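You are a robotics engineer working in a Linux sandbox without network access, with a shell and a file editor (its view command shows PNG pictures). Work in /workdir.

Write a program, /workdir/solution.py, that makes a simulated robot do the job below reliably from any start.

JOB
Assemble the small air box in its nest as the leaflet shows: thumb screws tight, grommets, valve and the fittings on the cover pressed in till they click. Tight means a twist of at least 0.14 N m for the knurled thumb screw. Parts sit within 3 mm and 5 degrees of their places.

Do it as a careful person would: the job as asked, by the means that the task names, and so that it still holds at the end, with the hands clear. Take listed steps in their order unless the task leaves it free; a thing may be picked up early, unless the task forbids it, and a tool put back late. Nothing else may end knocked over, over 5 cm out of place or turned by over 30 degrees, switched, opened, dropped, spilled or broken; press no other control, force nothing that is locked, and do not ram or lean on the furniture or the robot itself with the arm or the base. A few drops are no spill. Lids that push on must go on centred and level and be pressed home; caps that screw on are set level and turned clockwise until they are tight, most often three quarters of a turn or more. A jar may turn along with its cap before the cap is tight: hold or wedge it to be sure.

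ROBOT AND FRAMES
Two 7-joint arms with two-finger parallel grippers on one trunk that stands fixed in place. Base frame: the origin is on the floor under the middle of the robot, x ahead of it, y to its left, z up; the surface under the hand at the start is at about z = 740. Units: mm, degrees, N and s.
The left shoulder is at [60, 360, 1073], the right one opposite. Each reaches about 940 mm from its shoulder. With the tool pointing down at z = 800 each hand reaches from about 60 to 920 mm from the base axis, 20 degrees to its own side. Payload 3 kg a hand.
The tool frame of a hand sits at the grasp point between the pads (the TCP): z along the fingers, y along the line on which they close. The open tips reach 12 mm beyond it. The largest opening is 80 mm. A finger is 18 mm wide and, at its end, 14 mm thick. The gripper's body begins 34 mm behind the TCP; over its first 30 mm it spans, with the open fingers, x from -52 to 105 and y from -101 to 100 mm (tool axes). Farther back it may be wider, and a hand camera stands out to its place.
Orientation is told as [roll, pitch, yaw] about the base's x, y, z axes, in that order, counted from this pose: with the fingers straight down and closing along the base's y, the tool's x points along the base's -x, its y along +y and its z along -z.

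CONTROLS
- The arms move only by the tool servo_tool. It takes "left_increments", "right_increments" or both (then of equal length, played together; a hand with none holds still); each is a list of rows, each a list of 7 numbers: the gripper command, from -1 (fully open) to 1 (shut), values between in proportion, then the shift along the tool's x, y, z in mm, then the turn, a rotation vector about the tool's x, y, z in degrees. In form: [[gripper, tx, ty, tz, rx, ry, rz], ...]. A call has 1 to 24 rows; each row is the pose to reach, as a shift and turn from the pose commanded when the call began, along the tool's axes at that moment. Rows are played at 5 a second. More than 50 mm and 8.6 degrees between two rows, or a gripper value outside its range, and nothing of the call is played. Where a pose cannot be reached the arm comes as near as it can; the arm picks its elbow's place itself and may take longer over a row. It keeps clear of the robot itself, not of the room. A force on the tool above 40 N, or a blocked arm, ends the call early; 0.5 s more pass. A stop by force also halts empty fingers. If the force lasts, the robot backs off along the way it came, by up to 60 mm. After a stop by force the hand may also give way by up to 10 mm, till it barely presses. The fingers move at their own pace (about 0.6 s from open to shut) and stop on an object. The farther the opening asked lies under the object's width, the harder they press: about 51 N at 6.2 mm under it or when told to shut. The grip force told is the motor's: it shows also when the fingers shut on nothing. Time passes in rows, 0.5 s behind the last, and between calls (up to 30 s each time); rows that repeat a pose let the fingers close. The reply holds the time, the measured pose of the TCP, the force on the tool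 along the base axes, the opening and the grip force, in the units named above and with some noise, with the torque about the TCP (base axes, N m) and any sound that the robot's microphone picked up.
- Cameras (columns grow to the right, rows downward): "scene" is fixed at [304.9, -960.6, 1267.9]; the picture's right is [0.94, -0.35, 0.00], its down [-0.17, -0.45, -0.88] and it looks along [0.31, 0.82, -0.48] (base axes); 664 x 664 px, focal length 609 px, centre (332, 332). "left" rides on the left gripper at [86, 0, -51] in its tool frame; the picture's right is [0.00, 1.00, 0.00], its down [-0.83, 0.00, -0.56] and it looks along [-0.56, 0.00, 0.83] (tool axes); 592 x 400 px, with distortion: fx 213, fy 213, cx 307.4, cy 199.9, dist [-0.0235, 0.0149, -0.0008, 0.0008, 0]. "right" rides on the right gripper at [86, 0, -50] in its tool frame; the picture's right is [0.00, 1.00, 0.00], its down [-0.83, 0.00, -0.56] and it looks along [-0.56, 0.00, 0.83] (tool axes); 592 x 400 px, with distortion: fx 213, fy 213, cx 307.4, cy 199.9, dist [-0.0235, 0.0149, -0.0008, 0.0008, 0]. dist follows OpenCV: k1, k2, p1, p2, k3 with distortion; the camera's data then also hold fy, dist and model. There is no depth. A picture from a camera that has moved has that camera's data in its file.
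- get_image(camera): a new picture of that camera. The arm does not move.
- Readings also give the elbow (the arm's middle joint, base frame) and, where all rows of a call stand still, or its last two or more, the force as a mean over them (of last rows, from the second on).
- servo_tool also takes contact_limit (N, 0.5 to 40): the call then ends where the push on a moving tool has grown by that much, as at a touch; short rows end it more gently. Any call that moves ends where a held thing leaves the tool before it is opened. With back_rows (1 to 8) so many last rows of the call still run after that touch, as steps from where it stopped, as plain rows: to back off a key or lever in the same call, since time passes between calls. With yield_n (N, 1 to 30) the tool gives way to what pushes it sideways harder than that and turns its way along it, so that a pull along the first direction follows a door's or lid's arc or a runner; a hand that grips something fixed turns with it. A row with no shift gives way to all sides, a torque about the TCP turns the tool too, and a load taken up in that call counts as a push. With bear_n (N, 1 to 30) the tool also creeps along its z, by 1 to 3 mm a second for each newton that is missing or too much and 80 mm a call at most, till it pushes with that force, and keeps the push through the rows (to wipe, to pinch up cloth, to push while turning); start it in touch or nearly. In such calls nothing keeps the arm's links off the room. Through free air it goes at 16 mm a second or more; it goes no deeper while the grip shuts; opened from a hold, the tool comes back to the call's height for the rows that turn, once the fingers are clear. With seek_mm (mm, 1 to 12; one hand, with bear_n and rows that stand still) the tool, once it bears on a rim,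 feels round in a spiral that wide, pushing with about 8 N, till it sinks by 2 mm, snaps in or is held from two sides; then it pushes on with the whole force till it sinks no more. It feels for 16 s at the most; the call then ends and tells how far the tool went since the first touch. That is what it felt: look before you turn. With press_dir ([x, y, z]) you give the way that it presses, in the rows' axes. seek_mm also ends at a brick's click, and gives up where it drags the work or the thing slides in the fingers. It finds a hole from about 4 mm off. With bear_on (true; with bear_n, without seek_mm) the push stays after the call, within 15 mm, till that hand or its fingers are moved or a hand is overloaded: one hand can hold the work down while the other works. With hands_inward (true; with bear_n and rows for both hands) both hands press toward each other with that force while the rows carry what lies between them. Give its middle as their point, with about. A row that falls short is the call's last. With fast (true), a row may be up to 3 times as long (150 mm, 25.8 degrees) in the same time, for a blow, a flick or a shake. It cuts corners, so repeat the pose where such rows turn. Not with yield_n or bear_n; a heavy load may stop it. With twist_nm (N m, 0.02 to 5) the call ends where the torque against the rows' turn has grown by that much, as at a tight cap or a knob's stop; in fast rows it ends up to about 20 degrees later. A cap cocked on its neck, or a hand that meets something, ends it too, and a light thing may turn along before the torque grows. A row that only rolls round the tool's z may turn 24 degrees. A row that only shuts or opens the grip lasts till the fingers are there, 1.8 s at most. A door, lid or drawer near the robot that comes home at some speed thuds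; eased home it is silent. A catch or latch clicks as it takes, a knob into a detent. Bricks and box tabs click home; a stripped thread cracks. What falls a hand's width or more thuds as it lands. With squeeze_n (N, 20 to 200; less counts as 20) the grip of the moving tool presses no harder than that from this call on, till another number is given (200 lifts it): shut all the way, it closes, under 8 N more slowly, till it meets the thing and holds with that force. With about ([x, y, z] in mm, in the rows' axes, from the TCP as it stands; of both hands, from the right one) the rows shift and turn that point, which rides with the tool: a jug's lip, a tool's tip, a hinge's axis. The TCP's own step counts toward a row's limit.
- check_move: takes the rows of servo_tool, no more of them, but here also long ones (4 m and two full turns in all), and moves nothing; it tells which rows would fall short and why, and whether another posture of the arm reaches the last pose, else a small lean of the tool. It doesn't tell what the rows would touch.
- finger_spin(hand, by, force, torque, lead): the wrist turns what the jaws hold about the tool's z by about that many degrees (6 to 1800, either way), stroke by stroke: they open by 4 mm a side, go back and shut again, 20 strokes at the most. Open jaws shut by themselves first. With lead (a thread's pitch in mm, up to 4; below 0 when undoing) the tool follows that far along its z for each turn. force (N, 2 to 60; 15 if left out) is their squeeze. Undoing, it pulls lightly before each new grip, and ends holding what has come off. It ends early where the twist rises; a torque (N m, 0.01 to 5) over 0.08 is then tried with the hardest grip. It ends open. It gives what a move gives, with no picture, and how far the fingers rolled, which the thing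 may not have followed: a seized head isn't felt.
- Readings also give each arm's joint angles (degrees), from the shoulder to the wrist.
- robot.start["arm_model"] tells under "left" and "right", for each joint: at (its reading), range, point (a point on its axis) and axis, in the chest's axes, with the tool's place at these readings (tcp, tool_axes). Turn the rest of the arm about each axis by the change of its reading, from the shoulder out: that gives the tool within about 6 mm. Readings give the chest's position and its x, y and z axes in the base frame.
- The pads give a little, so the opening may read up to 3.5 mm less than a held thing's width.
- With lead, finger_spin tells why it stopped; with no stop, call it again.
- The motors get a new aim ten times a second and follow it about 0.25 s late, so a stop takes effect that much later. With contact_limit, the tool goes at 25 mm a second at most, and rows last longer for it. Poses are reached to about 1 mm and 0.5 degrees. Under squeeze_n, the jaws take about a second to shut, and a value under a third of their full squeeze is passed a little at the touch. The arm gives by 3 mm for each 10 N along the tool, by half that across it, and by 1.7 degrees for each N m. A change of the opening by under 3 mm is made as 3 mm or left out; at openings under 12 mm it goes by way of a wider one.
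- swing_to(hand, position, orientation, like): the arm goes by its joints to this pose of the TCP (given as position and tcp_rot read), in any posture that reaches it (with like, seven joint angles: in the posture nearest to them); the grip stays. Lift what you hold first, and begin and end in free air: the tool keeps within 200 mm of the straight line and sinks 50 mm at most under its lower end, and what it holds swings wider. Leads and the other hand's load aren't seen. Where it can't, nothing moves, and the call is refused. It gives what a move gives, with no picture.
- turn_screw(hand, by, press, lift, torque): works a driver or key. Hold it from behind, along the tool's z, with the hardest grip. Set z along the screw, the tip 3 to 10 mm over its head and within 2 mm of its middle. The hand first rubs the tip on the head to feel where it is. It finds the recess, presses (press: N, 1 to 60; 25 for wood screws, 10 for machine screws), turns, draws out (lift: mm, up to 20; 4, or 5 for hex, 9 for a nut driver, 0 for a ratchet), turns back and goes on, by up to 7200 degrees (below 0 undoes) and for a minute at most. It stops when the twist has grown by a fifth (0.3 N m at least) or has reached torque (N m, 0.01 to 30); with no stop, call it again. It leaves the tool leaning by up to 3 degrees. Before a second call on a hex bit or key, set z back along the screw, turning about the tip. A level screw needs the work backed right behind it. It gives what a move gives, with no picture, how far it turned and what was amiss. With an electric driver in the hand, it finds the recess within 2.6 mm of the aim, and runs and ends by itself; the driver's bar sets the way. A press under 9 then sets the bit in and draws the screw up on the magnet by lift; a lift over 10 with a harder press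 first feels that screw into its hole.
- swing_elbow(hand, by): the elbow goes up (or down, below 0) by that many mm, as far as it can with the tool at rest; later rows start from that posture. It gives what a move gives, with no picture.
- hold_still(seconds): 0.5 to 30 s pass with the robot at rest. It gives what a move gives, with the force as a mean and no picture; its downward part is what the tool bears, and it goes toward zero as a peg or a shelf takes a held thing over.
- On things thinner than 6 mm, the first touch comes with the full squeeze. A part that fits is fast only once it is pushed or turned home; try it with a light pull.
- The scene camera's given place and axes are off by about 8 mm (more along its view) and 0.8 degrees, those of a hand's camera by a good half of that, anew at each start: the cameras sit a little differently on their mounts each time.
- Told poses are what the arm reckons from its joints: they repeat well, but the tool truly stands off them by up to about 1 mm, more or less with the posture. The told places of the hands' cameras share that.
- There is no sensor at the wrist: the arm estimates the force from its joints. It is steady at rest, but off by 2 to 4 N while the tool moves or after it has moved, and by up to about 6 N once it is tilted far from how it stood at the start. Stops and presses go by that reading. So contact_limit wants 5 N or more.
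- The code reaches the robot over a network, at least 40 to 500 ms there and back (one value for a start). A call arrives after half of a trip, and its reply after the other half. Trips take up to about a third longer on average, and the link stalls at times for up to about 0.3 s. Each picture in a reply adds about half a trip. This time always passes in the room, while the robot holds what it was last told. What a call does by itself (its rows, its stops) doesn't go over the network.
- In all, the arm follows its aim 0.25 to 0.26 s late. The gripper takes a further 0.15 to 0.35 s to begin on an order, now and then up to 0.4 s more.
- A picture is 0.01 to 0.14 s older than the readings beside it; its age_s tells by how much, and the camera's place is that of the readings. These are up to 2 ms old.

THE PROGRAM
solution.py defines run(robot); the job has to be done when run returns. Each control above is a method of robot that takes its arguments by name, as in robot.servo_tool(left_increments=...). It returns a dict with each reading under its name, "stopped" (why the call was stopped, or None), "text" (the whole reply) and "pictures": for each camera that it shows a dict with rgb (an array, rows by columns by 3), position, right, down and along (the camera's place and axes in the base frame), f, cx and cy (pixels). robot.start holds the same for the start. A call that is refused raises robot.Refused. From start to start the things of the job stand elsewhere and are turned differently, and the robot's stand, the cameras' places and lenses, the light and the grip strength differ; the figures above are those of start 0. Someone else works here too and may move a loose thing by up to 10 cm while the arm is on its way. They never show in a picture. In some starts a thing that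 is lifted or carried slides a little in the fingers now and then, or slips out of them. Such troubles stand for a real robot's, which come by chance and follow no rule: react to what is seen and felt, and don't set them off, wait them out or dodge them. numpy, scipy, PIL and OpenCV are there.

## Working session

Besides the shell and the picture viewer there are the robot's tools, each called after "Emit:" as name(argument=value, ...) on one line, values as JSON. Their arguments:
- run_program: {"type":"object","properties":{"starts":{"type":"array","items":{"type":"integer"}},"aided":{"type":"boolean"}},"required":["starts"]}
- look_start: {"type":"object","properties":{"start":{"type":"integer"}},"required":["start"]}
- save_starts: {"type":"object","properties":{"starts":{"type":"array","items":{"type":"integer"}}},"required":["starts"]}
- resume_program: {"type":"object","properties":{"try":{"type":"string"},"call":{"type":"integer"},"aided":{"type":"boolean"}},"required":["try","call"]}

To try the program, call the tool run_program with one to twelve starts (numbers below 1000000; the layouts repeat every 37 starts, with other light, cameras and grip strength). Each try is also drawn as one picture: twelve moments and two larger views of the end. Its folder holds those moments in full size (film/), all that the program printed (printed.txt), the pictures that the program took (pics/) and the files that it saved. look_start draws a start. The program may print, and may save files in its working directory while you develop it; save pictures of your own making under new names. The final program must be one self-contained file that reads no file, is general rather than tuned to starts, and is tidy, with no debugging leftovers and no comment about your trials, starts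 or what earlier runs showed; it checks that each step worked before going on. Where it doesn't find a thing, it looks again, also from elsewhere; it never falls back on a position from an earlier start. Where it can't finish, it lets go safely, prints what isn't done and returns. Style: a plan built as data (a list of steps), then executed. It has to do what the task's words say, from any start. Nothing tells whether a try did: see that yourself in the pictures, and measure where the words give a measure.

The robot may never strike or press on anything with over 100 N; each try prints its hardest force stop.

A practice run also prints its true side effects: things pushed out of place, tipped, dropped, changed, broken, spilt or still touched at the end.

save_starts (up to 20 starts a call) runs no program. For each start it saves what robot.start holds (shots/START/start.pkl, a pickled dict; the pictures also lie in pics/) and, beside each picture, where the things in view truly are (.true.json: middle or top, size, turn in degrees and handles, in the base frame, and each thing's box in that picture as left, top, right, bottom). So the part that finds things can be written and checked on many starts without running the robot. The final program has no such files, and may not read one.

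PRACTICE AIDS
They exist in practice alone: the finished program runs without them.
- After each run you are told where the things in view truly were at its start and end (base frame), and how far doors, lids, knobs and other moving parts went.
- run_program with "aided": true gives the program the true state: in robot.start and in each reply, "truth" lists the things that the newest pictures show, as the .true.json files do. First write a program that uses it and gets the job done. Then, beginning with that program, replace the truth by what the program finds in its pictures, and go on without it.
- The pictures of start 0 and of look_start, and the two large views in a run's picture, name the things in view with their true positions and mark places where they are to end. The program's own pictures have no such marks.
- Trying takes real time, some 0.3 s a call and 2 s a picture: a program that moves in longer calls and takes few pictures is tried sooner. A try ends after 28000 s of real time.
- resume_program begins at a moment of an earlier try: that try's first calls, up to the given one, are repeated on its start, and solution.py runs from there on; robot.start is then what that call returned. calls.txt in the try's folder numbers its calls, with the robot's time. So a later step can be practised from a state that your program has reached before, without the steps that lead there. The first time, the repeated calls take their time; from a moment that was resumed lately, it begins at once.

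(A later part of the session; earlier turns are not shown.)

```bash
cd /workdir && cat src/40_arm.py src/65_bench.py src/80_run.py
```

```text
# ---------------------------------------------------------------------- arms

class Chain:
    """An arm with its elbow up. A posture is the forearm's bearing and dip and the three angles of the wrist."""

    def __init__(self, start, side):
        model = start["arm_model"][side]
        points, axes, tcp = (np.array(model[key]) for key in ("point", "axis", "tcp"))
        self.shoulder = start["chest position"] + points[1] @ start["chest axes"]
        self.upper, self.fore = np.linalg.norm(points[3] - points[[1, 4]], axis=1)
        self.crank = np.degrees(np.arcsin(np.linalg.norm(np.cross(unit(points[4] - points[3]), axes[4]))))
        self.length, self.offset = abs((tcp - points[5]) @ axes[6]), np.linalg.norm(np.cross(tcp - points[5], axes[6]))
        self.rolls = np.sort(np.sign(axes[6] @ model["tool_axes"][2]) * np.array(model["range"][6]))

    def solve(self, poses):
        """The postures for tool poses, and about how many degrees each is from a limit (below 0: out of reach)."""
        along = poses[:, :3, 2]
        hub = poses[:, :3, 3] - self.length * along - self.shoulder
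        out = unit(hub * (1, 1, 0))
        for _ in range(10):
            wrist = hub - self.offset * out
            span, bearing = np.linalg.norm(wrist, axis=1), np.arctan2(wrist[:, 1], wrist[:, 0])
            corner = np.arccos(np.clip((span ** 2 + self.fore ** 2 - self.upper ** 2) / (2 * span * self.fore), -1, 1))
            dip = corner - np.arcsin(wrist[:, 2] / span) + np.radians(self.crank)
            forearm = np.c_[np.cos(dip) * np.cos(bearing), np.cos(dip) * np.sin(bearing), -np.sin(dip)]
            out = forearm + out * (self.offset * np.cos(dip) / np.hypot(wrist[:, 0], wrist[:, 1]))[:, None]
            out = unit(out - along * np.sum(out * along, 1, keepdims=True))
        bearing, dip, hinge = np.degrees(bearing), np.degrees(dip), np.cross(out, along)[:, None]
        before, after = (hinge @ turn(Z, bearing) @ turn(Y, 90 + dip))[:, 0], (hinge @ poses[:, :3, :3])[:, 0]
        twist, bend, roll = np.degrees([np.arctan2(-before[:, 0], before[:, 1]),
                                        np.arctan2(np.sum(forearm * out, 1), np.sum(forearm * along, 1)),
                                        np.arctan2(after[:, 0], after[:, 1])])
        roll = (roll - self.rolls.mean() + 180) % 360 + self.rolls.mean() - 180
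        room = np.min([roll - self.rolls[0] - 3, self.rolls[1] - 3 - roll, 130 - abs(twist), bend - abs(twist) / 9, 160 - bend,
                       (self.upper + self.fore - 2 - span) / 2, (span - 220) / 2,
                       (np.sign(self.shoulder[1]) * poses[:, 1, 3] + 300) / 4,
                       90 - 30 * np.linalg.norm(hub - self.offset * out - wrist, axis=1)], axis=0)
        return np.c_[bearing, dip, twist, bend, roll], room

    def sweep(self, A, B):
        """Poses from A (left out) to B along the straight way, with the wrist's joints turning evenly."""
        a, b = self.solve(np.array([A, B]))[0]
        for count in itertools.count(int(gap(A, B)[0] / 45) + 1):
            t = np.linspace(0, 1, count + 1)[:, None]
            bearing, dip, twist, bend, roll = (a + (b - a) * t).T
            R = turn(Z, bearing) @ turn(Y, 90 + dip) @ turn(Z, twist) @ turn(Y, bend) @ turn(Z, roll)
            if np.linalg.norm(rotvec(R[1:] @ np.swapaxes(R[:-1], 1, 2)), axis=1).max() < 8 and abs(b - a).max() < 10 * count:
                return list(frame(A[:3, 3] + (B[:3, 3] - A[:3, 3]) * t, R)[1:])


def between(A, B, mm=45.0, degrees=8.0):
    """Poses from A (left out) to B along the straight way."""
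    distance, turned = gap(A, B)
    t = np.linspace(0, 1, int(np.ceil(max(distance / mm, turned / degrees, 1))) + 1)[1:, None]
    way = Rotation.from_rotvec(rotvec(A[:3, :3].T @ B[:3, :3]) * t, degrees=True).as_matrix()
    return list(frame(A[:3, 3] + (B[:3, 3] - A[:3, 3]) * t, A[:3, :3] @ way))


class Setback(Exception):
    """Something did not go as planned."""


class Arm:
    """An arm and its hand. What the hand holds is a thing whose pose is in the tool frame."""

    def __init__(self, robot, side):
        self.robot, self.side, self.chain = robot, side, Chain(robot.start, side)
        self.rig, self.held, self.width, self.clicks = Rig(), None, 0.0, 0
        self.home = frame((360, np.sign(self.chain.shoulder[1]) * 470, 1010), DOWN)
        self.read(robot.start)
        self.asked = self.opening

    @property
    def pose(self):
        return shifted(self.told, self.rig.offset)

    def read(self, reply):
        rpy = Rotation.from_euler("xyz", reply[self.side + "_tcp_rot"], degrees=True)
        self.told = frame(reply[self.side + "_position"], rpy.as_matrix() @ DOWN)
        self.opening, self.grip_force, self.torque = (reply[self.side + key] for key in ("_gripper_width", "_finger_force", "_ft_torque"))
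        self.trouble = reply.get("stopped") or next((key for key in reply if "out of reach" in key), "")
        self.clicks += any(word in str(reply.get("heard")) for word in ("snap", "click"))
        self.reply = reply

    def rows(self, poses):
        steps = inverse(self.pose) @ np.array(poses)
        rows = np.c_[np.full(len(steps), 1 - self.asked / 40), steps[:, :3, 3], rotvec(steps[:, :3, :3])]
        return {self.side + "_increments": rows.tolist()}

    def play(self, poses, opening=None, **options):
        """Runs through the poses. False if the arm was stopped or fell short."""
        self.asked = self.asked if opening is None else float(np.clip(opening, 0, 80))
        for first in range(0, len(poses), 24):
            self.read(self.robot.servo_tool(**self.rows(poses[first:first + 24]), **options))
            if self.trouble:
                return False
        return True

    def follow(self, poses, opening=None):
        """Runs through poses in free air and comes to rest at the last."""
        if not self.play(poses + poses[-1:], opening):
            raise Setback(f"the {self.side} arm stopped: {self.trouble}")

    def move(self, pose, opening=None, speed=150.0):
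        self.follow(between(self.pose, pose, speed / 5), opening)

    def settle(self, pose):
        """Goes to a pose close by and takes out what the move leaves over."""
        for _ in range(3):
            if gap(self.pose, pose)[0] > 0.3:
                self.move(pose)

    def feel(self, pose):
        """Goes slowly to a pose below, or till the hand touches something. Tells by how much it stays too high."""
        self.play(between(self.pose, pose, 2.2) + [pose], contact_limit=6)
        return self.pose[2, 3] - pose[2, 3]

    def bear(self, force, rows=6, **options):
        """Pushes straight down with a force."""
        self.play([self.pose] * rows, bear_n=force, press_dir=(-self.pose[2, :3]).tolist(), **options)

    def jaws(self, opening, **options):
        self.play([self.pose], opening, **options)

    def look(self):
        picture = self.robot.get_image(camera=self.side)["pictures"][self.side]
        return View(picture, self.rig, self.told, self.opening)

# ------------------------------------------------------------------ the bench

OPTICS = np.array([(0, 1, 0), (-0.83, 0, -0.56), (-0.56, 0, 0.83)])     # a hand camera's right, down and along
SIGHT = turn(Y, -20) @ Z        # the middle of what it sees beyond the fingers
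HAND = np.vstack([BODY[::3], finger_points(80)[::9], finger_points(12)[::9]])
HEADROOM = 66                   # hands and loads travel this far over the table at least, clear of anything not yet seen
FIXED = ("housing", "trays", *SCENERY)


def viewpoint(eye, yaw, lean):
    R = turn(Z, yaw) @ turn(Y, lean) @ DOWN
    return frame(eye - R @ CAMERA, R)


def around(point, reach):
    """The part of the bench within reach of a point."""
    return (max(point[0] - reach, BENCH[0]), min(point[0] + reach, BENCH[1]),
            max(point[1] - reach, BENCH[2]), min(point[1] + reach, BENCH[3]))


class Bench:
    """What is known of the things on the bench, and the means to get about among them and to look at them."""

    def __init__(self, robot, wanted):
        self.arms, self.wanted = [Arm(robot, side) for side in ("left", "right")], wanted
        self.things, self.fitted, self.refuted, self.last_seen = [], [], [], {}

    def the(self, kind):
        return next(t for t in self.things if t.kind == kind)

    def loose(self, kind=None):
        return [t for t in self.things if t.kind not in FIXED and t not in self.fitted and kind in (None, t.kind)]

    def missing(self, kind):
        return self.wanted[kind] - sum(t.kind == kind for t in self.things)

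    def beside(self, thing):
        return [t for t in self.things if t is not thing and np.linalg.norm(t.middle - thing.middle) < t.shape.radius + thing.shape.radius + 50]

    def relief(self, *without):
        return Relief(t for t in self.things if t not in without)

    def nearer_arm(self, point):
        return self.arms[int(point[1] < self.the("housing").pose[1, 3])]

    @staticmethod
    def clear(poses, points, relief):
        lowest = np.min(poses[:, 2, :3] @ points.T, 1) + poses[:, 2, 3]
        return (relief.spare(poses, points, 24) > 12) & (lowest > TABLE + HEADROOM)

    def go(self, arm, goal, opening=None):
        """Up, across at the lowest safe height, and down."""
        points, relief = np.vstack([HAND, arm.held.skin[::5]]) if arm.held else HAND, self.relief()
        detour = frame((450, (arm.pose[1, 3] + goal[1, 3]) / 2, 0), DOWN)
        for via, height in itertools.product(([], [detour]), np.arange(TABLE + HEADROOM, 1100, 15)):
            corners = [raised(T, max(height - T[2, 3], 0)) for T in (arm.pose, *via, goal)]
            across = corners[:1] + [T for pair in itertools.pairwise(corners) for T in arm.chain.sweep(*pair)]
            if self.clear(np.array(across), points, relief).all() and arm.chain.solve(np.array(across))[1][1:].min() > -1:
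                if corners[0][2, 3] > arm.pose[2, 3]:
                    arm.move(corners[0])
                arm.follow(across[1:] + (corners[-1:] + between(corners[-1], goal, 30) if height > goal[2, 3] else []), opening)
                return
        raise Setback(f"no way for the {arm.side} hand")

    def park(self, arm):
        if gap(arm.pose, arm.home)[0] > 20:
            self.go(arm, arm.home, 80)

    def travel(self, arm, goal, opening=None):
        """One arm works at a time: the other makes way first."""
        self.park(self.arms[arm is self.arms[0]])
        self.go(arm, goal, opening)

    def look_round(self, arm, points, distances, count, relief):
        """So many pictures that show the points well and from different sides."""
        cells = np.unique(np.round((points - points.mean(0))[:, :2] / (0.45 * distances[0])), axis=0, return_inverse=True)[1].ravel()
        aims = np.array([points[cells == k].mean(0) for k in range(cells.max() + 1)])
        R = (turn(Z, np.arange(0, 360, 30))[:, None] @ turn(Y, np.array([-25, -8, 10])) @ DOWN).reshape(-1, 3, 3)
        tools = np.concatenate([frame(aims[:, None] - R @ (CAMERA + d * SIGHT), R).reshape(-1, 4, 4) for d in distances])
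        tools = tools[(arm.chain.solve(tools)[1] > 8) & self.clear(tools, HAND, self.relief())]
        postures, points = arm.chain.solve(np.concatenate([tools, [arm.pose]]))[0], points.astype("f4")
        rays = points - (tools[:, None, :3, :3] @ CAMERA + tools[:, None, :3, 3]).astype("f4")
        right, down, along = np.moveaxis(rays @ (tools[:, :3, :3] @ OPTICS.T).astype("f4"), -1, 0)
        shown = (abs(right) < 1.05 * along) & (down > -0.8 * along) & (down < 0.22 * along)
        for share in (0.03, 0.06, 0.1, 0.15, 0.21, 0.28, 0.4):
            shown &= relief.at(points - share * rays) < points[:, 2] - share * rays[..., 2]
        worth, rays = shown * np.minimum(distances[0] / np.linalg.norm(rays, axis=-1), 1) ** 2, unit(rays)
        gains, chosen = worth / (1 + abs(postures[:-1] - postures[-1]).max(1, keepdims=True) / 500).astype("f4"), []
        while len(chosen) < count and gains.any():
            chosen.append(np.argmax(gains.sum(1)))
            gains *= 1 - worth[chosen[-1]] * (0.3 + 0.7 * np.sum(rays * rays[chosen[-1]], -1).clip(0) ** 6)
            gains[chosen[-1]] = 0
        views, here = [], -1
        while chosen:
            here = min(chosen, key=lambda c: max(gap(arm.pose, tools[c])[0] / 5, *abs(postures[c] - postures[here])))
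            chosen.remove(here)
            self.travel(arm, tools[here], 80)
            views.append(arm.look())
        return views

    def look_over(self, box, distance, count, arms):
        """Pictures of a region, each arm taking the part on its side."""
        relief, points = self.relief(), lattice(box, [8], distance / 6).reshape(-1, 3).astype(float)
        points = points[Relief(t for t in self.things if t.kind in SCENERY).at(points, 10) == TABLE]
        points[:, 2] += relief.at(points)
        shares = [points[[len(arms) == 1 or self.nearer_arm(p) is arm for p in points]] for arm in arms]
        return [view for arm, share in zip(arms, shares) if len(share)
                for view in self.look_round(arm, share, (distance, 1.3 * distance), round(count * len(share) / len(points)), relief)]

    def survey(self):
        """Finds the nest, corrects the cameras on it, and finds the parts."""
        views = []
        for arm, ys in ((self.arms[1], (-140, 30)), (self.arms[0], (300, 120)), (self.arms[1], (-330, -60))):
            for x, y in ((470, ys[0]), (600, ys[0]), (600, ys[1]), (470, ys[1])):
                self.travel(arm, viewpoint((x, y, TABLE + 220), 0, 15), 80)
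                views.append(arm.look())
            station = find_station(views)
            if station[0].score > 0.2:
                break
        else:
            raise Setback("the housing is not to be seen")
        self.things = station + [Thing("room", SHAPES["room"], station[0].pose)] \
            + [Thing("leaflet", SHAPES["leaflet"], station[0].pose @ flat(x, 230, 0)) for x in (-28, 28)]
        x, y = station[0].pose[:2, 3]
        box = (x - 290, x + 380, y - 590, y + 500)
        views += self.look_over(box, 225, 40, self.arms[::-1])
        calibrate(station, [v for v in views if np.linalg.norm(station[1].skin[::9] - v.eye, axis=1).min() < 270
                            or np.linalg.norm(station[0].middle - v.eye) < 270])
        self.the("room").pose, leaflet = station[0].pose, find_leaflet(views, station[0].pose)
        if leaflet.score > LIKELY:      # or else all the space in which it may stand is kept clear of
            self.things[3:] = [leaflet]
        self.take_stock(views, box)

    def take_stock(self, views, box):
        """Looks in pictures of a region for the parts that are missing."""
        for kind in (k for k in LARGE if k in self.wanted and self.missing(k)):
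            thing = find_large(kind, views, self.things)
            if thing and thing.score > LIKELY:
                self.things.append(thing)
        self.things += find_small({k: self.missing(k) for k in self.wanted if k in SMALL}, views, self.things, box, self.refuted)

    def measured(self, thing, views):
        """A loose thing as new pictures show it."""
        others = self.beside(thing)
        views = nearest_views(thing, views, 4, others)
        if thing.kind in LARGE:
            return fit(thing, views, others, (9, 6, 4, 3, 2, 1.5))
        relief = self.relief(thing)
        again = judged(fit(thing, views, others), views, others, relief)
        return max(at_rest(again, views, others, relief), best_near(thing.kind, thing.skin.mean(0), views, others, relief),
                   key=lambda t: t.score)

    def forget(self, thing):
        self.things.remove(thing)
        self.last_seen[thing.kind] = thing.middle

    def examine(self, arm, thing):
        """Has a close look at a loose thing, and at what stands beside it."""
        distances = (150, 190, 240) if thing.shape.radius > 50 else (125, 155, 195, 250)
        views = self.look_round(arm, thing.skin[::len(thing.skin) // 30], distances, 3, self.relief(thing))
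        for other in set(self.beside(thing)) & set(self.loose()):
            other.pose = self.sighted(other, views).pose
        seen = self.measured(thing, views)
        if seen.score < LIKELY:
            self.forget(thing)
            self.refuted.append(thing)
            raise Setback(f"the {thing.kind} is not where it was thought to be")
        thing.pose, thing.score = seen.pose, seen.score

    def sighted(self, thing, views):
        """A thing whose pose is known well, as the hand sees it from where it is now."""
        seen = fit(thing, views, self.beside(thing), (4, 3, 2, 1.5), NEARLY, thing)
        return seen if seen.score > LIKELY and gap(seen.pose, thing.pose)[0] < 4 else thing

    def search(self, kind):
        """Looks for a part, first where one was last seen and then all over the bench, patch by patch."""
        origin = self.the("housing").middle
        last = self.last_seen.get(kind, origin)
        patches = sorted((origin + (x, y, 0) for x in (-180, 40, 260) for y in range(-520, 521, 260)), key=lambda p: np.linalg.norm(p - last))
        for middle in [last] * (kind in self.last_seen) + patches:
            box = around(middle, 150)
            views = self.look_over(box, 175, 8, [self.nearer_arm(middle)])
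            for thing in (t for t in self.loose() if np.all(abs(t.middle - middle)[:2] < 140)):
                if self.measured(thing, views).score < LIKELY:
                    self.forget(thing)
            self.take_stock(views, box)
            if self.loose(kind):
                return
        self.refuted.clear()
        raise Setback(f"no {kind} is to be seen")

# ------------------------------------------------------------------- the plan

GROMMETS = [Seat("grommet", "housing", flat(*ear, 17), 7.8, 3, 30, True) for ear in EARS]
BUSHES = [Seat("bush", "housing", flat(*ear, 18.5), 16.9, 7, 12) for ear in EARS]
SCREWS = [Seat("screw", "cover", flat(*LUGS[k], -0.6), 10.6, 1) for k in (0, 3, 1, 2)]

PLAN = [
    *((Job.fit_part, seat) for seat in GROMMETS + BUSHES),
    (Job.fit_part, Seat("baffle", "housing", flat(-18, 0, 11), 22.3, 1)),
    (Job.fit_part, Seat("valve", "housing", flat(*VALVE_BOSS, 12), 7.3, 1, 30, True)),
    (Job.fit_part, Seat("grid", "housing", flat(0, 0, 33.7), 28.3, 1)),
    (Job.fit_part, Seat("filter", "housing", flat(0, 0, 44), 18, 1)),
    (Job.fit_part, Seat("cover", "housing", flat(0, 0, 63.1), 4.5, 0.5)),
    *((action, seat) for seat in SCREWS for action in (Job.fit_part, Job.run_down)),
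    *((Job.tighten, seat) for seat in SCREWS),
    (Job.fit_part, Seat("bung", "cover", flat(*BUNG_BOSS, 24), 7.5, 2, 30, True)),
    (Job.fit_part, Seat("elbow", "cover", flat(*ELBOW_BOSS, 24, 180), 7.5, 2, 30, True)),
    (Job.fit_part, Seat("sensor", "cover", flat(*SENSOR_BOSS, 25.1, -90), 6.6, 2, 30, True)),
    (Job.fit_part, Seat("straightener", "cover", flat(*TUBE, 43.9), 13.7, 2, 8)),
    (Job.fit_part, Seat("cap", "cover", flat(*TUBE, 48.1), 9.5, 2, 30, True)),
]
ATTEMPTS = 8


def attempt(job, action, *arguments):
    """Carries out a step, anew after each setback. False if it can't be done."""
    for _ in range(ATTEMPTS):
        try:
            action(job, *arguments)
            return True
        except (Setback, job.arms[0].robot.Refused) as setback:
            print(f"{action.__name__}: {setback}")
            job.recover()
    return False


def run(robot):
    job = Job(robot, Counter(seat.kind for action, seat in PLAN if action is Job.fit_part))
    to_do = list(PLAN)
    if attempt(job, Job.survey):
        while to_do and attempt(job, *to_do[0]):
            to_do.pop(0)
    for arm in job.arms:
        attempt(job, Job.park, arm)
    print("Not done: " + ", ".join(f"{action.__name__} ({seat.kind})" for action, seat in to_do) if to_do else "The air box is assembled.")
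```

```bash
cd /workdir && cat src/60_plan.py src/28_hand.py src/10_geom.py
```

```text
# ------------------------------------------------------------ planning grasps

@dataclass(frozen=True)
class Grip:
    """Two faces of a part: their middle, the part's axis that joins them, their distance and half their length."""
    middle: tuple
    axis: str
    width: float
    half: float
    price: float = 0.0


@dataclass(frozen=True)
class Handling:
    """How a kind of part is gripped and set down."""
    grips: tuple
    symmetry: int = 24      # how many turns about its axis look alike
    rests: tuple = (0, 90)  # the tilts at which it may be set down on the table
    rights: float = 8       # how far off such a tilt it may be let go
    squeeze: float = 30
    soft: bool = False
    large: bool = False


def waist(z0, z1, width, price=0.0):
    return Grip((0, 0, (z0 + z1) / 2), "y", width, (z1 - z0) / 2, price)


def ends(height, half):
    return Grip((0, 0, height / 2), "z", height, half, 0.8)


HANDLING = {
    "grommet": Handling((waist(10.1, 18, 21.6), waist(0, 10, 13, 0.8), ends(18, 6)), rests=(0, 90, 180), rights=16, soft=True),
    "bush": Handling((waist(17.1, 25, 13.4), waist(2, 14, 7.2, 0.8), ends(25, 3.5)), rests=(80,), rights=16),
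    "valve": Handling((waist(8, 18, 15.5), waist(0, 8, 9.2, 0.8), ends(18, 4.5)), rests=(0, 90, 180), soft=True),
    "baffle": Handling((Grip((0, 0, 17.8), "x", 11.5, 4.2), *(Grip((0, s * 32, 16), "x", 2.5, 5, 1.5) for s in SIGNS)), 2, (0,), 0),
    "grid": Handling((waist(1, 9, 10.7), *(Grip((s * 42, 0, 5), "y", 10.7, 4, 1.5) for s in SIGNS)), 2, (0,), 0, 40, large=True),
    "filter": Handling((waist(23.5, 36, 10.5),), 2, (0,), 0, 40, large=True),
    "cover": Handling((Grip((*TUBE, 48), "x", 44, 9),), 1, (0,), 0, 50, large=True),
    "screw": Handling((waist(32.6, 43, 21.3), waist(16.5, 27, 11, 0.8), ends(43, 2.4)), rests=(75,), rights=16, squeeze=40),
    "bung": Handling((waist(11, 21, 15.7), waist(0, 7, 10.5, 0.8), ends(21, 5)), rests=(0, 98, 180)),
    "elbow": Handling((waist(13, 27, 15.7), Grip((9, 0, 21.9), "x", 33.7, 5), ends(30.5, 5)), 1, (90,), squeeze=40),
    "sensor": Handling((waist(11.1, 24.1, 18.1), Grip((7, 0, 18.8), "x", 40, 4.3), ends(24.1, 4.3)), 1, (90,), squeeze=40),
    "straightener": Handling((waist(14, 26, 11.9), waist(0, 13.5, 39.2, 0.8)), rests=(0,)),
    "cap": Handling((waist(12.8, 26.2, 41.3), waist(2, 12, 55.1, 1.5)), rests=(0,)),
}
OPENINGS = ((14, 0), (8, 0.4), (4.5, 1.5))      # how much wider than the part the jaws may open, and at what price

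@functools.cache
def grasps_of(kind):
    """The ways to grip a part: tool poses in its frame, widths, and prices for how poorly the pads lie on it."""
    handling, found = HANDLING[kind], []
    for grip in handling.grips:
        closing, boxes = {"x": turn(Z, 90), "y": np.eye(3), "z": turn(X, 90)}[grip.axis], finger_boxes(grip.width + 1)
        skin = SHAPES[kind].skin - grip.middle
        skin = skin[(abs(skin @ closing[:, 1]) > grip.width / 2) & (np.linalg.norm(skin, axis=1) < 65)]
        leans = np.arange(-180, 180, 15 if grip.price else 7.5)
        leans = leans[abs(leans) < (5 if grip.axis == "z" and handling.symmetry > 2 else 25 if handling.large else 181)]
        flips = (0, 180) if handling.symmetry == 1 or grip.axis == "z" else (0,)
        for flip, lean, x, z in itertools.product(flips, leans, (0, -2.5, 2.5, -5, 5), (5.5, 7.5, 9.5, 11.5)):
            R = closing @ turn(Z, flip) @ turn(Y, lean) @ DOWN
            line = np.linspace(-grip.half, grip.half, 21)[:, None] * (closing[:, 2] @ R) + (x, 0, z)
            on_pad = np.mean((abs(line[:, 0]) < 9) & (line[:, 2] < TIP))
            points = (skin @ R + (x, 0, z))[:, None]
            if on_pad * grip.half > 1.6 and not np.all((points > boxes[:, 0] - 0.3) & (points < boxes[:, 1] + 0.3), -1).any():
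                found.append((frame(grip.middle - R @ (x, 0, z), R), grip.width,
                              grip.price + 3 * (1 - on_pad) ** 2 + 0.2 * (x / 5) ** 2 + 0.02 * z))
    return tuple(map(np.array, zip(*found)))


@dataclass(eq=False)
class Site:
    """Where a part is, or is to go, and for each arm and grasp the price, pose and opening with which it is held there."""
    thing: Thing
    grasps: tuple
    prices: np.ndarray
    tools: np.ndarray
    openings: np.ndarray
    pinched: bool = False   # the hold is not on two faces, so the part may turn in it


def stance_prices(tools, room, sore):
    """For each arm, the price of tool poses: for leaning, for being near its limits, and for having failed before."""
    lean, roll = angle(tools[:, :3, 2], -Z), angle(tools[:, :3, 1], Z) - 90
    failed = sum(np.all(abs(tools - tool)[:, :3] < (0.3, 0.3, 0.3, 20), (1, 2)) for tool in sore)
    return np.where(room > 0, 0.6 * (lean / 45) ** 2 + (roll / 22) ** 2 + 3 * failed + 1.5 * (1 - room / 15).clip(0) ** 2, np.inf)


def site(thing, arms, relief, sore=(), choice=None, slack=0, price=0.0):
    """Works out a site for a choice of grasps, or for all. The hand may lean off a grasp by up to the slack."""
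    choice = choice or grasps_of(thing.kind)
    (grasps, widths, _), symmetry, pose = choice, HANDLING[thing.kind].symmetry, thing.pose
    if symmetry > 2:
        level = (Y if abs(tilt(pose) - 90) > 82 else np.cross(Z, pose[:3, 2])) @ pose[:3, :3]
        pose = pose @ flat(0, 0, 0, np.degrees(np.arctan2(-level[0], level[1])))
    held = (pose @ frame(R=turn(Z, np.arange(symmetry) * 360 / symmetry)))[:, None] @ grasps
    k, held, relief = np.nonzero(held[..., 2, 2] < 0)[1], held[held[..., 2, 2] < 0], relief.near(thing.middle, [thing])
    found = Site(thing, choice, np.full((len(arms), len(grasps)), np.inf), np.zeros((len(arms), len(grasps), 4, 4)),
                 np.zeros((len(arms), len(grasps))))
    for off in range(-slack, slack + 1, 8):
        tools = held @ twisted(np.eye(4), turn(Y, off), 8 * Z)
        i = np.flatnonzero((angle(tools[:, :3, 2], -Z) < 84) & (abs(angle(tools[:, :3, 1], Z) - 90) < 40))
        i = i[relief.spare(tools[i], BODY[::11], 0) > 0]
        room = np.array([arm.chain.solve(tools[i])[1] for arm in arms])
        i, room = i[room.max(0) > 0], room[:, room.max(0) > 0]
        tools, fingers, openings = tools[i], np.full(len(i), np.inf), np.zeros(len(i))
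        body = price + abs(off) / 11 + relief.crowding(tools, BODY, BODY_GRADES)
        for width, (wider, extra) in itertools.product(set(widths), OPENINGS):
            j, opening = np.flatnonzero((widths[k[i]] == width) & (body < np.inf) & (fingers > extra)), max(width + wider, 12)
            tried = extra + relief.crowding(tools[j], finger_points(opening), FINGER_GRADES)
            j, tried = j[tried < fingers[j]], tried[tried < fingers[j]]
            fingers[j], openings[j] = tried, opening
        for a, prices in enumerate(body + fingers + stance_prices(tools, room, sore)):
            j = np.argsort(prices)
            j = j[np.unique(k[i][j], return_index=True)[1]]
            j = j[prices[j] < found.prices[a, k[i][j]]]
            found.prices[a, k[i][j]], found.tools[a, k[i][j]], found.openings[a, k[i][j]] = prices[j], tools[j], openings[j]
    return found


def pad_contacts(points):
    """For sets of points in the tool frame: their least and greatest y between the pads, and a price for a poor hold."""
    x, y, z = np.moveaxis(points, -1, 0)
    inside, ends, centres, price = np.minimum(9 - abs(x), np.minimum(TIP - z, z + 6)), [], [], 0
    for sign in (-1, 1):
        outer, pad, core = (np.where(inside > margin, sign * y, -99) for margin in (-1.2, 0, 1.8))
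        weights = np.exp((pad - pad.max(1, keepdims=True)) / 0.6)
        ends.append(sign * pad.max(1))
        centres.append(np.c_[np.sum(weights * x, 1), np.sum(weights * z, 1)] / weights.sum(1, keepdims=True))
        slope, depth = (outer.max(1) - core.max(1)) / 3, np.max(inside * (weights > 0.25), 1)
        price += 4 * slope ** 2 + 0.1 * (6.5 - depth).clip(0) ** 2
    width = ends[1] - ends[0]
    askew = np.linalg.norm(centres[1] - centres[0], axis=1) / np.maximum(width, 1)
    return *ends, np.minimum(price + 5 * askew ** 2, 60) + 3 * (6.5 - width).clip(0, 9)


def pinch(thing, arms, bare, sore, random):
    """A site for a part in a tight spot, with one hold: the best that a random search over the hand's poses finds."""
    def crowding(relief, poses, points, grades):
        prices = relief.crowding(poses, points, grades)
        prices[prices == np.inf] = 14 - relief.spare(poses[prices == np.inf], points[::3], grades[-1][0]).clip(-30, 0) / 2
        return prices

    def jaws(relief, tools, openings, grades):
        return np.max([crowding(relief, shifted(T, openings[:, None] / 2 * T[:, :3, 1]), finger, grades)
                       for T in (tools, tools @ flat(0, 0, 0, 180))], 0)

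    def rate(genes):
        """A gene: yaw, lean and roll, a point near the fingertips, how far off centre the part is, and the play."""
        R = turn(Z, genes[:, 0]) @ turn(Y, genes[:, 1]) @ turn(X, genes[:, 2]) @ DOWN
        tcp = genes[:, 3:6] - 8 * R[:, :, 2]
        low, high, hold = pad_contacts((skin - tcp[:, None].astype("f4")) @ R.astype("f4"))
        tools = frame(tcp + ((low + high) / 2 + genes[:, 6])[:, None] * R[:, :, 1], R)
        widths, play = (high - low).clip(0), genes[:, 7].clip(3, 14)
        openings = (widths + play + 2 * abs(genes[:, 6])).clip(12, 80)
        prices = hold + 0.3 * abs(genes[:, 6]) + 1.5 * ((14 - play) / 9.5) ** 3 + crowding(relief, tools, BODY, BODY_GRADES) \
            + jaws(relief, tools, openings, FINGER_GRADES) + 0.5 * jaws(bare, tools, widths, FINGER_GRADES[2:])
        room = np.array([arm.chain.solve(tools)[1] for arm in arms])
        return prices + stance_prices(tools, room.clip(0.01), sore) + (room <= 0) * (14 - room / 5), tools, widths, openings

    skin, finger = thing.skin.astype("f4"), finger_points(0)[finger_points(0)[:, 1] >= 0]
    bare, relief = bare.near(thing.middle), bare.near(thing.middle, [thing])
    genes = np.c_[random.uniform((0, -45, -35), (360, 70, 35), (3000, 3)), random.choice(skin, 3000), np.tile((0, 6), (3000, 1))]
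    prices = np.concatenate([rate(batch)[0].min(0) for batch in np.split(genes, 6)])
    for count in np.geomspace(250, 8, 24).astype(int):      # each of the best goes on to the best of its offspring
        genes, prices = genes[np.argsort(prices)[:count]], np.sort(prices)[:count]
        scales = random.choice((0.25, 0.6, 1.5), (500 // count, count, 1)) * (8, 6, 5, 1.8, 1.8, 1.8, 0.5, 2)
        brood = genes + scales * random.normal(size=scales.shape)
        tried = np.vstack([prices, rate(brood.reshape(-1, 8))[0].min(0).reshape(-1, count)])
        genes, prices = np.vstack([genes[None], brood])[tried.argmin(0), np.arange(count)], tried.min(0)
    best = genes[[np.argmin(prices)]]
    prices, tools, widths, openings = rate(best)
    grasps = inverse(thing.pose) @ tools @ frame(-best[0, 6] * Y)
    return Site(thing, (grasps, widths, np.zeros(1)), np.where(prices < 14, prices, np.inf),
                np.array([tools] * len(arms)), np.array([openings] * len(arms)), True)


@dataclass(eq=False)
class Move:
    """A part carried from one site to another with one grasp."""
    start: Site
    end: Site

    def __post_init__(self):
        prices = self.start.prices + self.end.prices + self.start.grasps[2]
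        self.arm, k = np.unravel_index(np.argmin(prices), prices.shape)
        self.price, self.grasp, self.width = prices[self.arm, k], self.start.grasps[0][k], self.start.grasps[1][k]
        self.effort = self.start.prices[self.arm, k] + self.start.grasps[2][k]
        self.take, self.opening, self.give = self.start.tools[self.arm, k], self.start.openings[self.arm, k], self.end.tools[self.arm, k]


def free_spots(kind, arms, relief, box, count=3):
    """Places on the table with much room around them, in easy reach of both arms if there are such."""
    points = lattice(box, [TABLE], 20).reshape(-1, 3).astype(float)
    room = np.sum([relief.at(points, within) == TABLE for within in range(20, 141, 20)], 0) * 20.0
    reach = np.array([arm.chain.solve(frame(points + 20 * Z, DOWN))[1] for arm in arms]).clip(-20, 20)
    worth = np.where(room > SHAPES[kind].radius + 10, room + 2 * reach.sum(0), -np.inf)
    for _ in range(count):
        if worth.max() > -np.inf:
            yield points[np.argmax(worth)]
            worth[np.linalg.norm(points - points[np.argmax(worth)], axis=1) < 110] = -np.inf


def resting(kind, spot, as_it_is=None):
    """The poses in which a part may be set down on a spot, with prices. It may also be let go as it is turned, a little above."""
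    shape, handling = SHAPES[kind], HANDLING[kind]
    ways = [(turn(X, side * lean), 0) for lean in handling.rests for side in SIGNS[:1 + (handling.symmetry == 1 and lean > 0)]]
    for lying, drop in ways + [(as_it_is, drop) for drop in (1, 6, 12) if as_it_is is not None]:
        for yaw in [0] if handling.symmetry > 2 and abs(lying[2, 2]) > 0.9999 else range(0, 360, 30):
            R = turn(Z, yaw) @ lying
            pose = frame(spot - R @ shape.middle * (1, 1, 0) + Z * (drop - np.min(shape.skin @ R[2])), R)
            yield Thing(kind, shape, pose), 2 * bool(drop) + drop / 3


def cheapest_way(starts, ends, stops=(), toll=2.0):
    """The cheapest chain of moves from one of the starts to one of the ends, by way of stops at a toll each."""
    def price(way):
        return sum(move.price + toll for move in way)

    ways, found = {start: [] for start in starts}, []
    for _ in range(3):
        found += [way + [Move(here, end)] for here, way in ways.items() for end in ends]
        ways = {stop: min((way + [Move(here, stop)] for here, way in ways.items()), key=price) for stop in stops}
    return min((way for way in found if price(way) < np.inf), key=price, default=None)

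# ------------------------------------------------------- the hand and its room

CAMERA = np.array([86.2, 0, -50.4])     # in the tool frame
TIP = 12.0                              # how far the fingers reach beyond the TCP


def finger_boxes(opening):
    """The fingers as boxes (low corner, high corner) in the tool frame."""
    return np.array([((-x, y0, z0), (x, y1, z1))
                     for x, inner, outer, z0, z1 in ((9, 0, 14, -6, TIP), (10, 4, 20, -16, -6), (10.5, 8, 27, -34, -16))
                     for y0, y1 in ((opening / 2 + inner, opening / 2 + outer), (-opening / 2 - outer, -opening / 2 - inner))])


def box_points(box, step):
    points = np.stack(np.meshgrid(*(np.linspace(a, b, int(np.ceil((b - a) / step)) + 1) for a, b in zip(*box))), -1)
    return points[np.any((points == box[0]) | (points == box[1]), -1)]


@functools.cache
def finger_points(opening):
    return np.vstack([box_points(box, 3.0 if box[1, 2] == TIP else 5.0) for box in finger_boxes(opening)])


BODY = np.vstack([box_points(box, step) for box, step in (        # the gripper's body, the camera and the wrist
    (((-16, -92, -41), (16, 92, -34)), 11), (((-21, -101, -100), (21, 101, -49)), 14),
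    (((-52, -15, -68), (-30, 15, -44)), 12), (((70, -15, -58), (86, 15, -44)), 12), (((86, -15, -78), (99, 15, -53)), 12),
    (((32, -8, -100), (74, 8, -72)), 14), (((-44, -88, -165), (44, 88, -118)), 32), (((-52, -52, -270), (52, 52, -185)), 35))])


class Relief:
    """The height of the highest thing over each square millimetre of the bench."""

    def __init__(self, things=(), corner=(100, -900), heights=None):
        self.corner = np.array(corner)
        self.heights = np.full((1100, 1900), TABLE, "f4") if heights is None else heights
        self._grown = {0: self.heights}
        for thing in things:
            for piece in thing.shape.solids:
                self.add(piece, thing.pose)

    def near(self, point, things=(), reach=330):
        """The part of the relief around a point, with more things in it."""
        low = np.maximum(np.round(point[:2] - self.corner).astype(int) - reach, 0)
        return Relief(things, self.corner + low, self.heights[low[0]:, low[1]:][:2 * reach, :2 * reach].copy())

    def add(self, piece, pose):
        corners = place(pose, np.vstack([piece.low, piece.high]))[:, :2] - self.corner
        (i0, j0), (i1, j1) = np.clip([corners.min(0), corners.max(0) + 2], 0, self.heights.shape).astype(int)
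        normals = piece.normals @ pose[:3, :3].T
        x, y = np.ogrid[i0:i1, j0:j1]
        top, bottom = np.full((i1 - i0, j1 - j0), np.inf), -np.inf
        for (a, b, c), offset in zip(normals, piece.offsets + normals @ pose[:3, 3]):
            z = (offset - a * (x + self.corner[0]) - b * (y + self.corner[1])) / (c if abs(c) > 1e-6 else 1e-6)
            top, bottom = (np.minimum(top, z), bottom) if c >= -1e-6 else (top, np.maximum(bottom, z))
        self.heights[i0:i1, j0:j1] = np.maximum(self.heights[i0:i1, j0:j1], np.where(top >= bottom, top, TABLE))

    def grown(self, within):
        """The greatest heights within so many mm."""
        if within not in self._grown:
            self._grown[within] = cv2.dilate(self.heights, np.ones((2 * within + 1,) * 2, "u1"))
        return self._grown[within]

    def at(self, points, within=0):
        i, j = ((points[..., k] - self.corner[k] + 0.5).astype("i4").clip(0, self.heights.shape[k] - 1) for k in (0, 1))
        return self.grown(within)[i, j]

    def spare(self, poses, points, within):
        """For each pose, how far the points that ride on it stay above the relief."""
        spare, points = np.zeros(len(poses)), np.c_[points, np.ones(len(points))].T.astype("f4")
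        poses = shifted(poses, -np.r_[self.corner, 0]).astype("f4")
        for first in range(0, len(poses), 100):
            x, y, z = (poses[first:first + 100, k] @ points for k in range(3))
            below = cv2.remap(self.grown(within), y, x, cv2.INTER_NEAREST, borderMode=cv2.BORDER_REPLICATE)
            spare[first:first + 100] = np.min(z - below, 1)
        return spare

    def crowding(self, poses, points, grades):
        """For each pose, the price of the first grade (mm beside, mm below, price) that the points keep."""
        prices, i = np.full(len(poses), np.inf), np.arange(len(poses))
        i = i[self.spare(poses, points[::11], grades[-1][0]) > grades[-1][1]]
        for beside, below, price in reversed(grades):
            i = i[self.spare(poses[i], points, beside) > below]
            prices[i] = price
        return prices


BODY_GRADES = ((12, 6, 0), (8, 3.5, 0.4), (4, 1.5, 1.5))
FINGER_GRADES = ((4, 1.4, 0), (2, 0.9, 0.5), (1, 0.7, 1.5), (0, 0.3, 4))
import copy
import functools
import itertools
from collections import Counter
from dataclasses import dataclass
from types import SimpleNamespace

import cv2
import numpy as np
from scipy import ndimage, sparse
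from scipy.spatial.transform import Rotation

cv2.setNumThreads(1)

# ------------------------------------------------------------------ geometry

X, Y, Z = np.eye(3)
DOWN = np.diag([-1.0, 1.0, -1.0])       # the tool's axes at roll = pitch = yaw = 0
TABLE = 740.0


def unit(v):
    return v / np.maximum(np.linalg.norm(v, axis=-1, keepdims=True), 1e-9)


def turn(axis, degrees):
    return Rotation.from_rotvec(np.multiply.outer(np.radians(degrees), axis)).as_matrix()


def rotvec(R):
    return Rotation.from_matrix(R).as_rotvec(degrees=True)


def angle(a, b):
    return np.degrees(np.arccos(np.clip(np.sum(unit(a) * unit(b), -1), -1, 1)))


def swing(a, b):
    """The least rotation that takes direction a to direction b."""
    axis = np.cross(a, b)
    if np.linalg.norm(axis) < 1e-6:
        axis = np.cross(a, X if abs(a[0]) < 0.9 else Y)
    return turn(unit(axis), angle(a, b))


def frame(p=(0, 0, 0), R=np.eye(3)):
    T = np.zeros(np.broadcast_shapes(np.shape(p)[:-1], np.shape(R)[:-2]) + (4, 4))
    T[..., :3, :3], T[..., :3, 3], T[..., 3, 3] = R, p, 1
    return T


def flat(x, y, z, yaw=0.0):
    return frame((x, y, z), turn(Z, yaw))


def inverse(T):
    R = np.swapaxes(T[..., :3, :3], -1, -2)
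    return frame(-(R @ T[..., :3, 3:])[..., 0], R)


def place(T, points):
    return np.asarray(points, float) @ T[:3, :3].T + T[:3, 3]


def shifted(T, by):
    return frame(T[..., :3, 3] + by, T[..., :3, :3])


def raised(T, by):
    return shifted(T, by * Z)


def twisted(T, R, about):
    """T turned by R about a point."""
    return frame(about + R @ (T[:3, 3] - about), R @ T[:3, :3])


def heading(T):
    return np.degrees(np.arctan2(T[1, 0], T[0, 0]))


def tilt(T):
    return angle(T[..., :3, 2], Z)


def gap(A, B):
    """Distance and angle between two frames."""
    return np.linalg.norm(A[:3, 3] - B[:3, 3]), np.linalg.norm(rotvec(A[:3, :3].T @ B[:3, :3]))
```

```bash
cd /workdir && cat exp/debug.py; cat tools/looks.py; cat mk.sh; wc -l runs/027_*/log.txt
```

```text
# ======================= development only =======================
import pickle,time,os,resource,sys
np.set_printoptions(precision=1,suppress=True,linewidth=200)
LOG=open('log.txt','w'); ST=dict(call=0,job=None,views=[],step=-1)
def log(*a):
    j=ST['job']; t=max(x.reply['t'] for x in j.arms) if j else 0
    print(f'[{ST["call"]} {t:.0f}s]',*a,file=LOG,flush=True)
class Counting:
    def __init__(s,r): s.r=r; s.start=r.start; s.Refused=r.Refused
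    def __getattr__(s,n):
        def f(**k):
            ST['call']+=1; r=getattr(s.r,n)(**k)
            if r.get('heard'): log('     heard',r['heard'])
            if r.get('stopped') and 'changed by as much' not in r['stopped']: log('     stopped:',r['stopped'][:200])
            for key in r:
                if 'out of reach' in key: log('     ',key,r[key])
            return r
        return f
def loc(p): return place(inverse(ST['job'].the('housing').pose),p)
def dT(T):
    R=T[:3,:3]; l=angle(R[:,2],-Z); return f"{'u' if R[2,0]>0 else 'd'}{l:.0f}"+(f"r{abs(angle(R[:,1],Z)-90):.0f}" if abs(R[2,1])>.1 else '')+f"y{heading(T@frame(R=DOWN)):.0f}"
def dt(t): return f'{t.kind}{t.middle} t{tilt(t.pose):.0f} s{t.score:.2f}'
def wrap(cls,name,before=None,after=None):
    f=getattr(cls,name)
    @functools.wraps(f)
    def g(*a,**k):
        c=before(*a,**k) if before else None
        r=f(*a,**k)
        if after: after(c,r,*a,**k)
        return r
    setattr(cls,name,g)
def _look(c,v,arm):
    j=ST['job']; v.call=ST['call']
    ST['views'].append(dict(call=ST['call'],side=arm.side,tool=arm.told,opening=arm.opening,mount=(arm.rig.mount,arm.rig.offset),who=sys._getframe(2).f_code.co_name,
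        things=[(t.kind,t.pose.astype('f4')) for t in j.things],held=arm.held and (arm.held.kind,arm.held.pose)))
    with open('looks.pkl','ab') as f: pickle.dump(ST['views'].pop(),f)
wrap(Arm,'look',after=_look)
wrap(Arm,'feel',after=lambda c,r,arm,T:log(f'    feel {r:.1f} z{arm.pose[2,3]:.1f} xy{(arm.pose-T)[:2,3]}','touch' if arm.trouble else ''))
wrap(Arm,'bear',lambda arm,*a,**k:arm.pose,lambda c,r,arm,*a,**k:log(f'    bear{a}{k or ""} d{(arm.pose-c)[:3,3]} z{arm.pose[2,3]:.1f} F{arm.force}'))
wrap(Arm,'read',after=lambda c,r,arm,rep:(setattr(arm,'force',np.array(rep[arm.side+'_force'])),'fingers rolled' in rep and log('    spin',rep['fingers rolled'],f'z{arm.pose[2,3]:.1f}')))
wrap(Bench,'take_stock',lambda j,*a:list(j.things),lambda c,r,j,v,box:log(f'  stock({len(v)} views):',*[dt(t) for t in j.things if t not in c],'| missing',[k for k in j.wanted if j.missing(k)]))
wrap(Bench,'search',lambda j,k:log('  search',k,j.last_seen.get(k)))
wrap(Bench,'measured',after=lambda c,r,j,t,v:log('  measured',dt(r),'local',loc(r.middle),'moved %.1f %.0f'%(np.linalg.norm(r.middle-t.middle),angle(r.pose[:3,2],t.pose[:3,2])),f'(was s{t.score:.2f})'))
wrap(Bench,'sighted',after=lambda c,r,j,t,v:t.kind in('housing','cover') and log(f'    sighted {t.kind} {(r.pose-t.pose)[:3,3]} {heading(r.pose)-heading(t.pose):.1f} s{r.score:.2f} n{len(v)}' if r is not t else f'    sighted {t.kind} FAILED'))
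wrap(Job,'way',after=lambda c,r,j,t,s:log('  way',r and ' > '.join(f'{"LR"[m.arm]}{"*"*m.start.pinched} w{m.width:.0f}/{m.opening:.0f} {dT(m.take)}-{dT(m.give)} t{tilt(m.end.thing.pose):.0f} ({m.effort:.1f}/{m.price:.1f})' for m in r)))
wrap(Job,'check_load',lambda j,arm,v:arm.held,lambda c,r,j,arm,v:log(f'    load {arm.held.middle-c.middle} {rotvec(arm.held.pose[:3,:3]@c.pose[:3,:3].T)}',f's{arm.held.score:.2f}' if arm.held is not c else 'NOFIT',f'w{arm.opening} gf{arm.grip_force}'))
wrap(Job,'press',lambda j,arm,t,s,c:log('  press, top at %.1f'%(j.seated(s).pose[2,3]+t.shape.skin[:,2].max()+TIP)))
wrap(Job,'insert',lambda j,arm,s,b=None:log('  insert'))
wrap(Job,'set_down',lambda j,*a:log('  set_down'))
wrap(Job,'release',after=lambda c,r,j,*a:log('  released at',loc(r.pose[:3,3]),'tilt %.1f'%tilt(r.pose)))
wrap(Job,'check_seat',after=lambda c,r,j,arm,t,s:log('  seat ok',(inverse(j.seated(s).pose)@t.pose)[:3,3],'tilt %.1f yaw %.1f'%(tilt(t.pose),heading(inverse(j.seated(s).pose)@t.pose))))
_print=print
def print(*a,**k):
    if 'file' not in k: log('!!',*a)
    _print(*a,**k)
def state(j):
    seats=[s for _,s in PLAN]; ix=j.things.index
    return dict(things=[(t.kind,t.pose,t.score) for t in j.things],fitted=[ix(t) for t in j.fitted],filled=[(seats.index(s),ix(t),j.arms.index(a)) for s,(t,a) in j.filled.items()],mounts=[(a.rig.mount,a.rig.offset) for a in j.arms],sore=j.sore,last=j.last_seen,call=ST['call'],start=ST['start'])
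def restore(j,d):
    j.things=[Thing(k,SHAPES[k],T,s) for k,T,s in d['things']]; j.fitted=[j.things[i] for i in d['fitted']]; j.filled={PLAN[s][1]:(j.things[t],j.arms[a]) for s,t,a in d['filled']}; j.last_seen=d['last']
    for a,m in zip(j.arms,d['mounts']): a.rig.mount,a.rig.offset=m
def run(robot):
    d=RESUME and pickle.load(open(f'/workdir/runs/{RESUME[0]}/state{RESUME[1]}.pkl','rb'))
    if d: robot.start={**d['start'],**robot.start}; ST['call']=d['call']
    ST['start']={k:v for k,v in robot.start.items() if k not in('pictures','truth')}
    if d and 'left_position' not in robot.start: print('no pose')
    job=Job(Counting(robot),Counter(seat.kind for action,seat in PLAN if action is Job.fit_part)); ST['job']=job
    if d: restore(job,d)
    ok=d or attempt(job,Job.survey); log('leaflet',[(loc(t.pose[:3,3]),round(t.score,2)) for t in job.things if t.kind=='leaflet']); log('mounts',*[(a.rig.mount[:3,3],rotvec(a.rig.mount[:3,:3]),a.rig.offset) for a in job.arms])
    for n,(action,seat) in enumerate(PLAN):
        if not ok or n>=STOP: break
        if d and n<RESUME[1]: continue
        job.arms[0].play([job.arms[0].pose]); pickle.dump(state(job),open(f'state{n}.pkl','wb')); log(f'STEP {n} {action.__name__} {seat.kind} cpu {time.process_time():.0f}')
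        ok=attempt(job,action,seat)
    for arm in job.arms: attempt(job,Job.park,arm)
    print('DONE' if ok else f'FAILED at {n-1}',f't={job.arms[1].reply["t"]:.0f} cpu={time.process_time():.0f} mem={resource.getrusage(0).ru_maxrss/1e3:.0f}')
from dev import *
import json
def looks(run):
    d=glob.glob(f'/workdir/runs/{run}*')[0]; out=[]
    with open(d+'/looks.pkl','rb') as f:
        while True:
            try: x=pickle.load(f)
            except EOFError: break
            x['dir']=d; out.append(x)
    P=sorted((p for p in glob.glob(d+'/pics/*.png') if re.search(r'/\d+_(left|right).png',p) and '/000_' not in p),key=lambda p:int(p.split('/')[-1].split('_')[0]))
    for x,p in zip(out,P[max(len(P)-len(out),0):] if len(P)>len(out)+1 else P): x['png']=p
    return out
def view_of(x,mount=None):
    p=x['png']; j=json.load(open(p[:-4]+'.json')); j['rgb']=cv2.imread(p)[...,::-1].copy()
    v=View(j,rig_of(x['mount']) if mount is None else mount,x['tool'],x['opening']); v.call=x['call']; v.who=x['who']; v.side=x['side']
    if 'told' in x: v.told=x['told']
    return v
def things_of(x): return [Thing(k,SHAPES[k],T.astype(float),1) for k,T in x['things']]
def held_of(x): return x['held'] and Thing(x['held'][0],SHAPES[x['held'][0]],shifted(x['tool'],rig_of(x['mount']).offset)@x['held'][1])
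def dT(T):
    R=T[:3,:3]; l=angle(R[:,2],-Z); return f"{'u' if R[2,0]>0 else 'd'}{l:.0f}"+(f"r{abs(angle(R[:,1],Z)-90):.0f}" if abs(R[2,1])>.1 else '')+f"y{heading(T@frame(R=DOWN)):.0f}"
def dway(r): return r and ' > '.join(f'{"LR"[m.arm]}{"*"*m.start.pinched} w{m.width:.0f}/{m.opening:.0f} {dT(m.take)}-{dT(m.give)} t{tilt(m.end.thing.pose):.0f} ({m.effort:.1f}/{m.price:.1f})' for m in r)
def fake_job(start,things):
    j=Job(SimpleNamespace(start=start),Counter(seat.kind for action, seat in PLAN if action is Job.fit_part)); j.things=things; return j
def job_at(run,call):
    x=[x for x in looks(run) if x['call']<=call][-1]; return fake_job(pickle.load(open(sorted(glob.glob(x['dir']+'/state*.pkl'))[0],'rb'))['start'],things_of(x))
def dsite(s):
    p=(s.prices+s.grasps[2]).min(0); out={}
    for k in np.argsort(p):
        if p[k]<np.inf: G=s.grasps[0][k]; out.setdefault((round(s.grasps[1][k]),round(np.degrees(np.arctan2(G[2,0],-G[2,2])))),round(p[k],1))
    return ' '.join(f'w{w}a{a}:{v}' for (w,a),v in sorted(out.items()))
#!/bin/bash
# mk.sh [STOP [RUN STEP]] builds a logging solution.py; mk.sh final builds the plain one
cd /workdir
if [ "$1" = final ]; then cat src/[1-8]*.py > solution.py; else
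cat src/[1-8]*.py exp/debug.py > solution.py; echo "STOP=${1:-99}" >> solution.py
if [ -n "$2" ]; then r=$(basename runs/$2*); echo "RESUME=('$r',$3)" >> solution.py; python3 -c "import pickle;print('$r call',pickle.load(open('runs/$r/state$3.pkl','rb'))['call'])"; else echo "RESUME=None" >> solution.py; fi; fi
python3 -c "import solution" && python3 -m pyflakes solution.py 2>/dev/null | head
   312 runs/027_start0/log.txt
   664 runs/027_start1/log.txt
   155 runs/027_start16/log.txt
   157 runs/027_start3/log.txt
   125 runs/027_start31/log.txt
   103 runs/027_start5/log.txt
   132 runs/027_start7/log.txt
   162 runs/027_start9/log.txt
  1810 total
```

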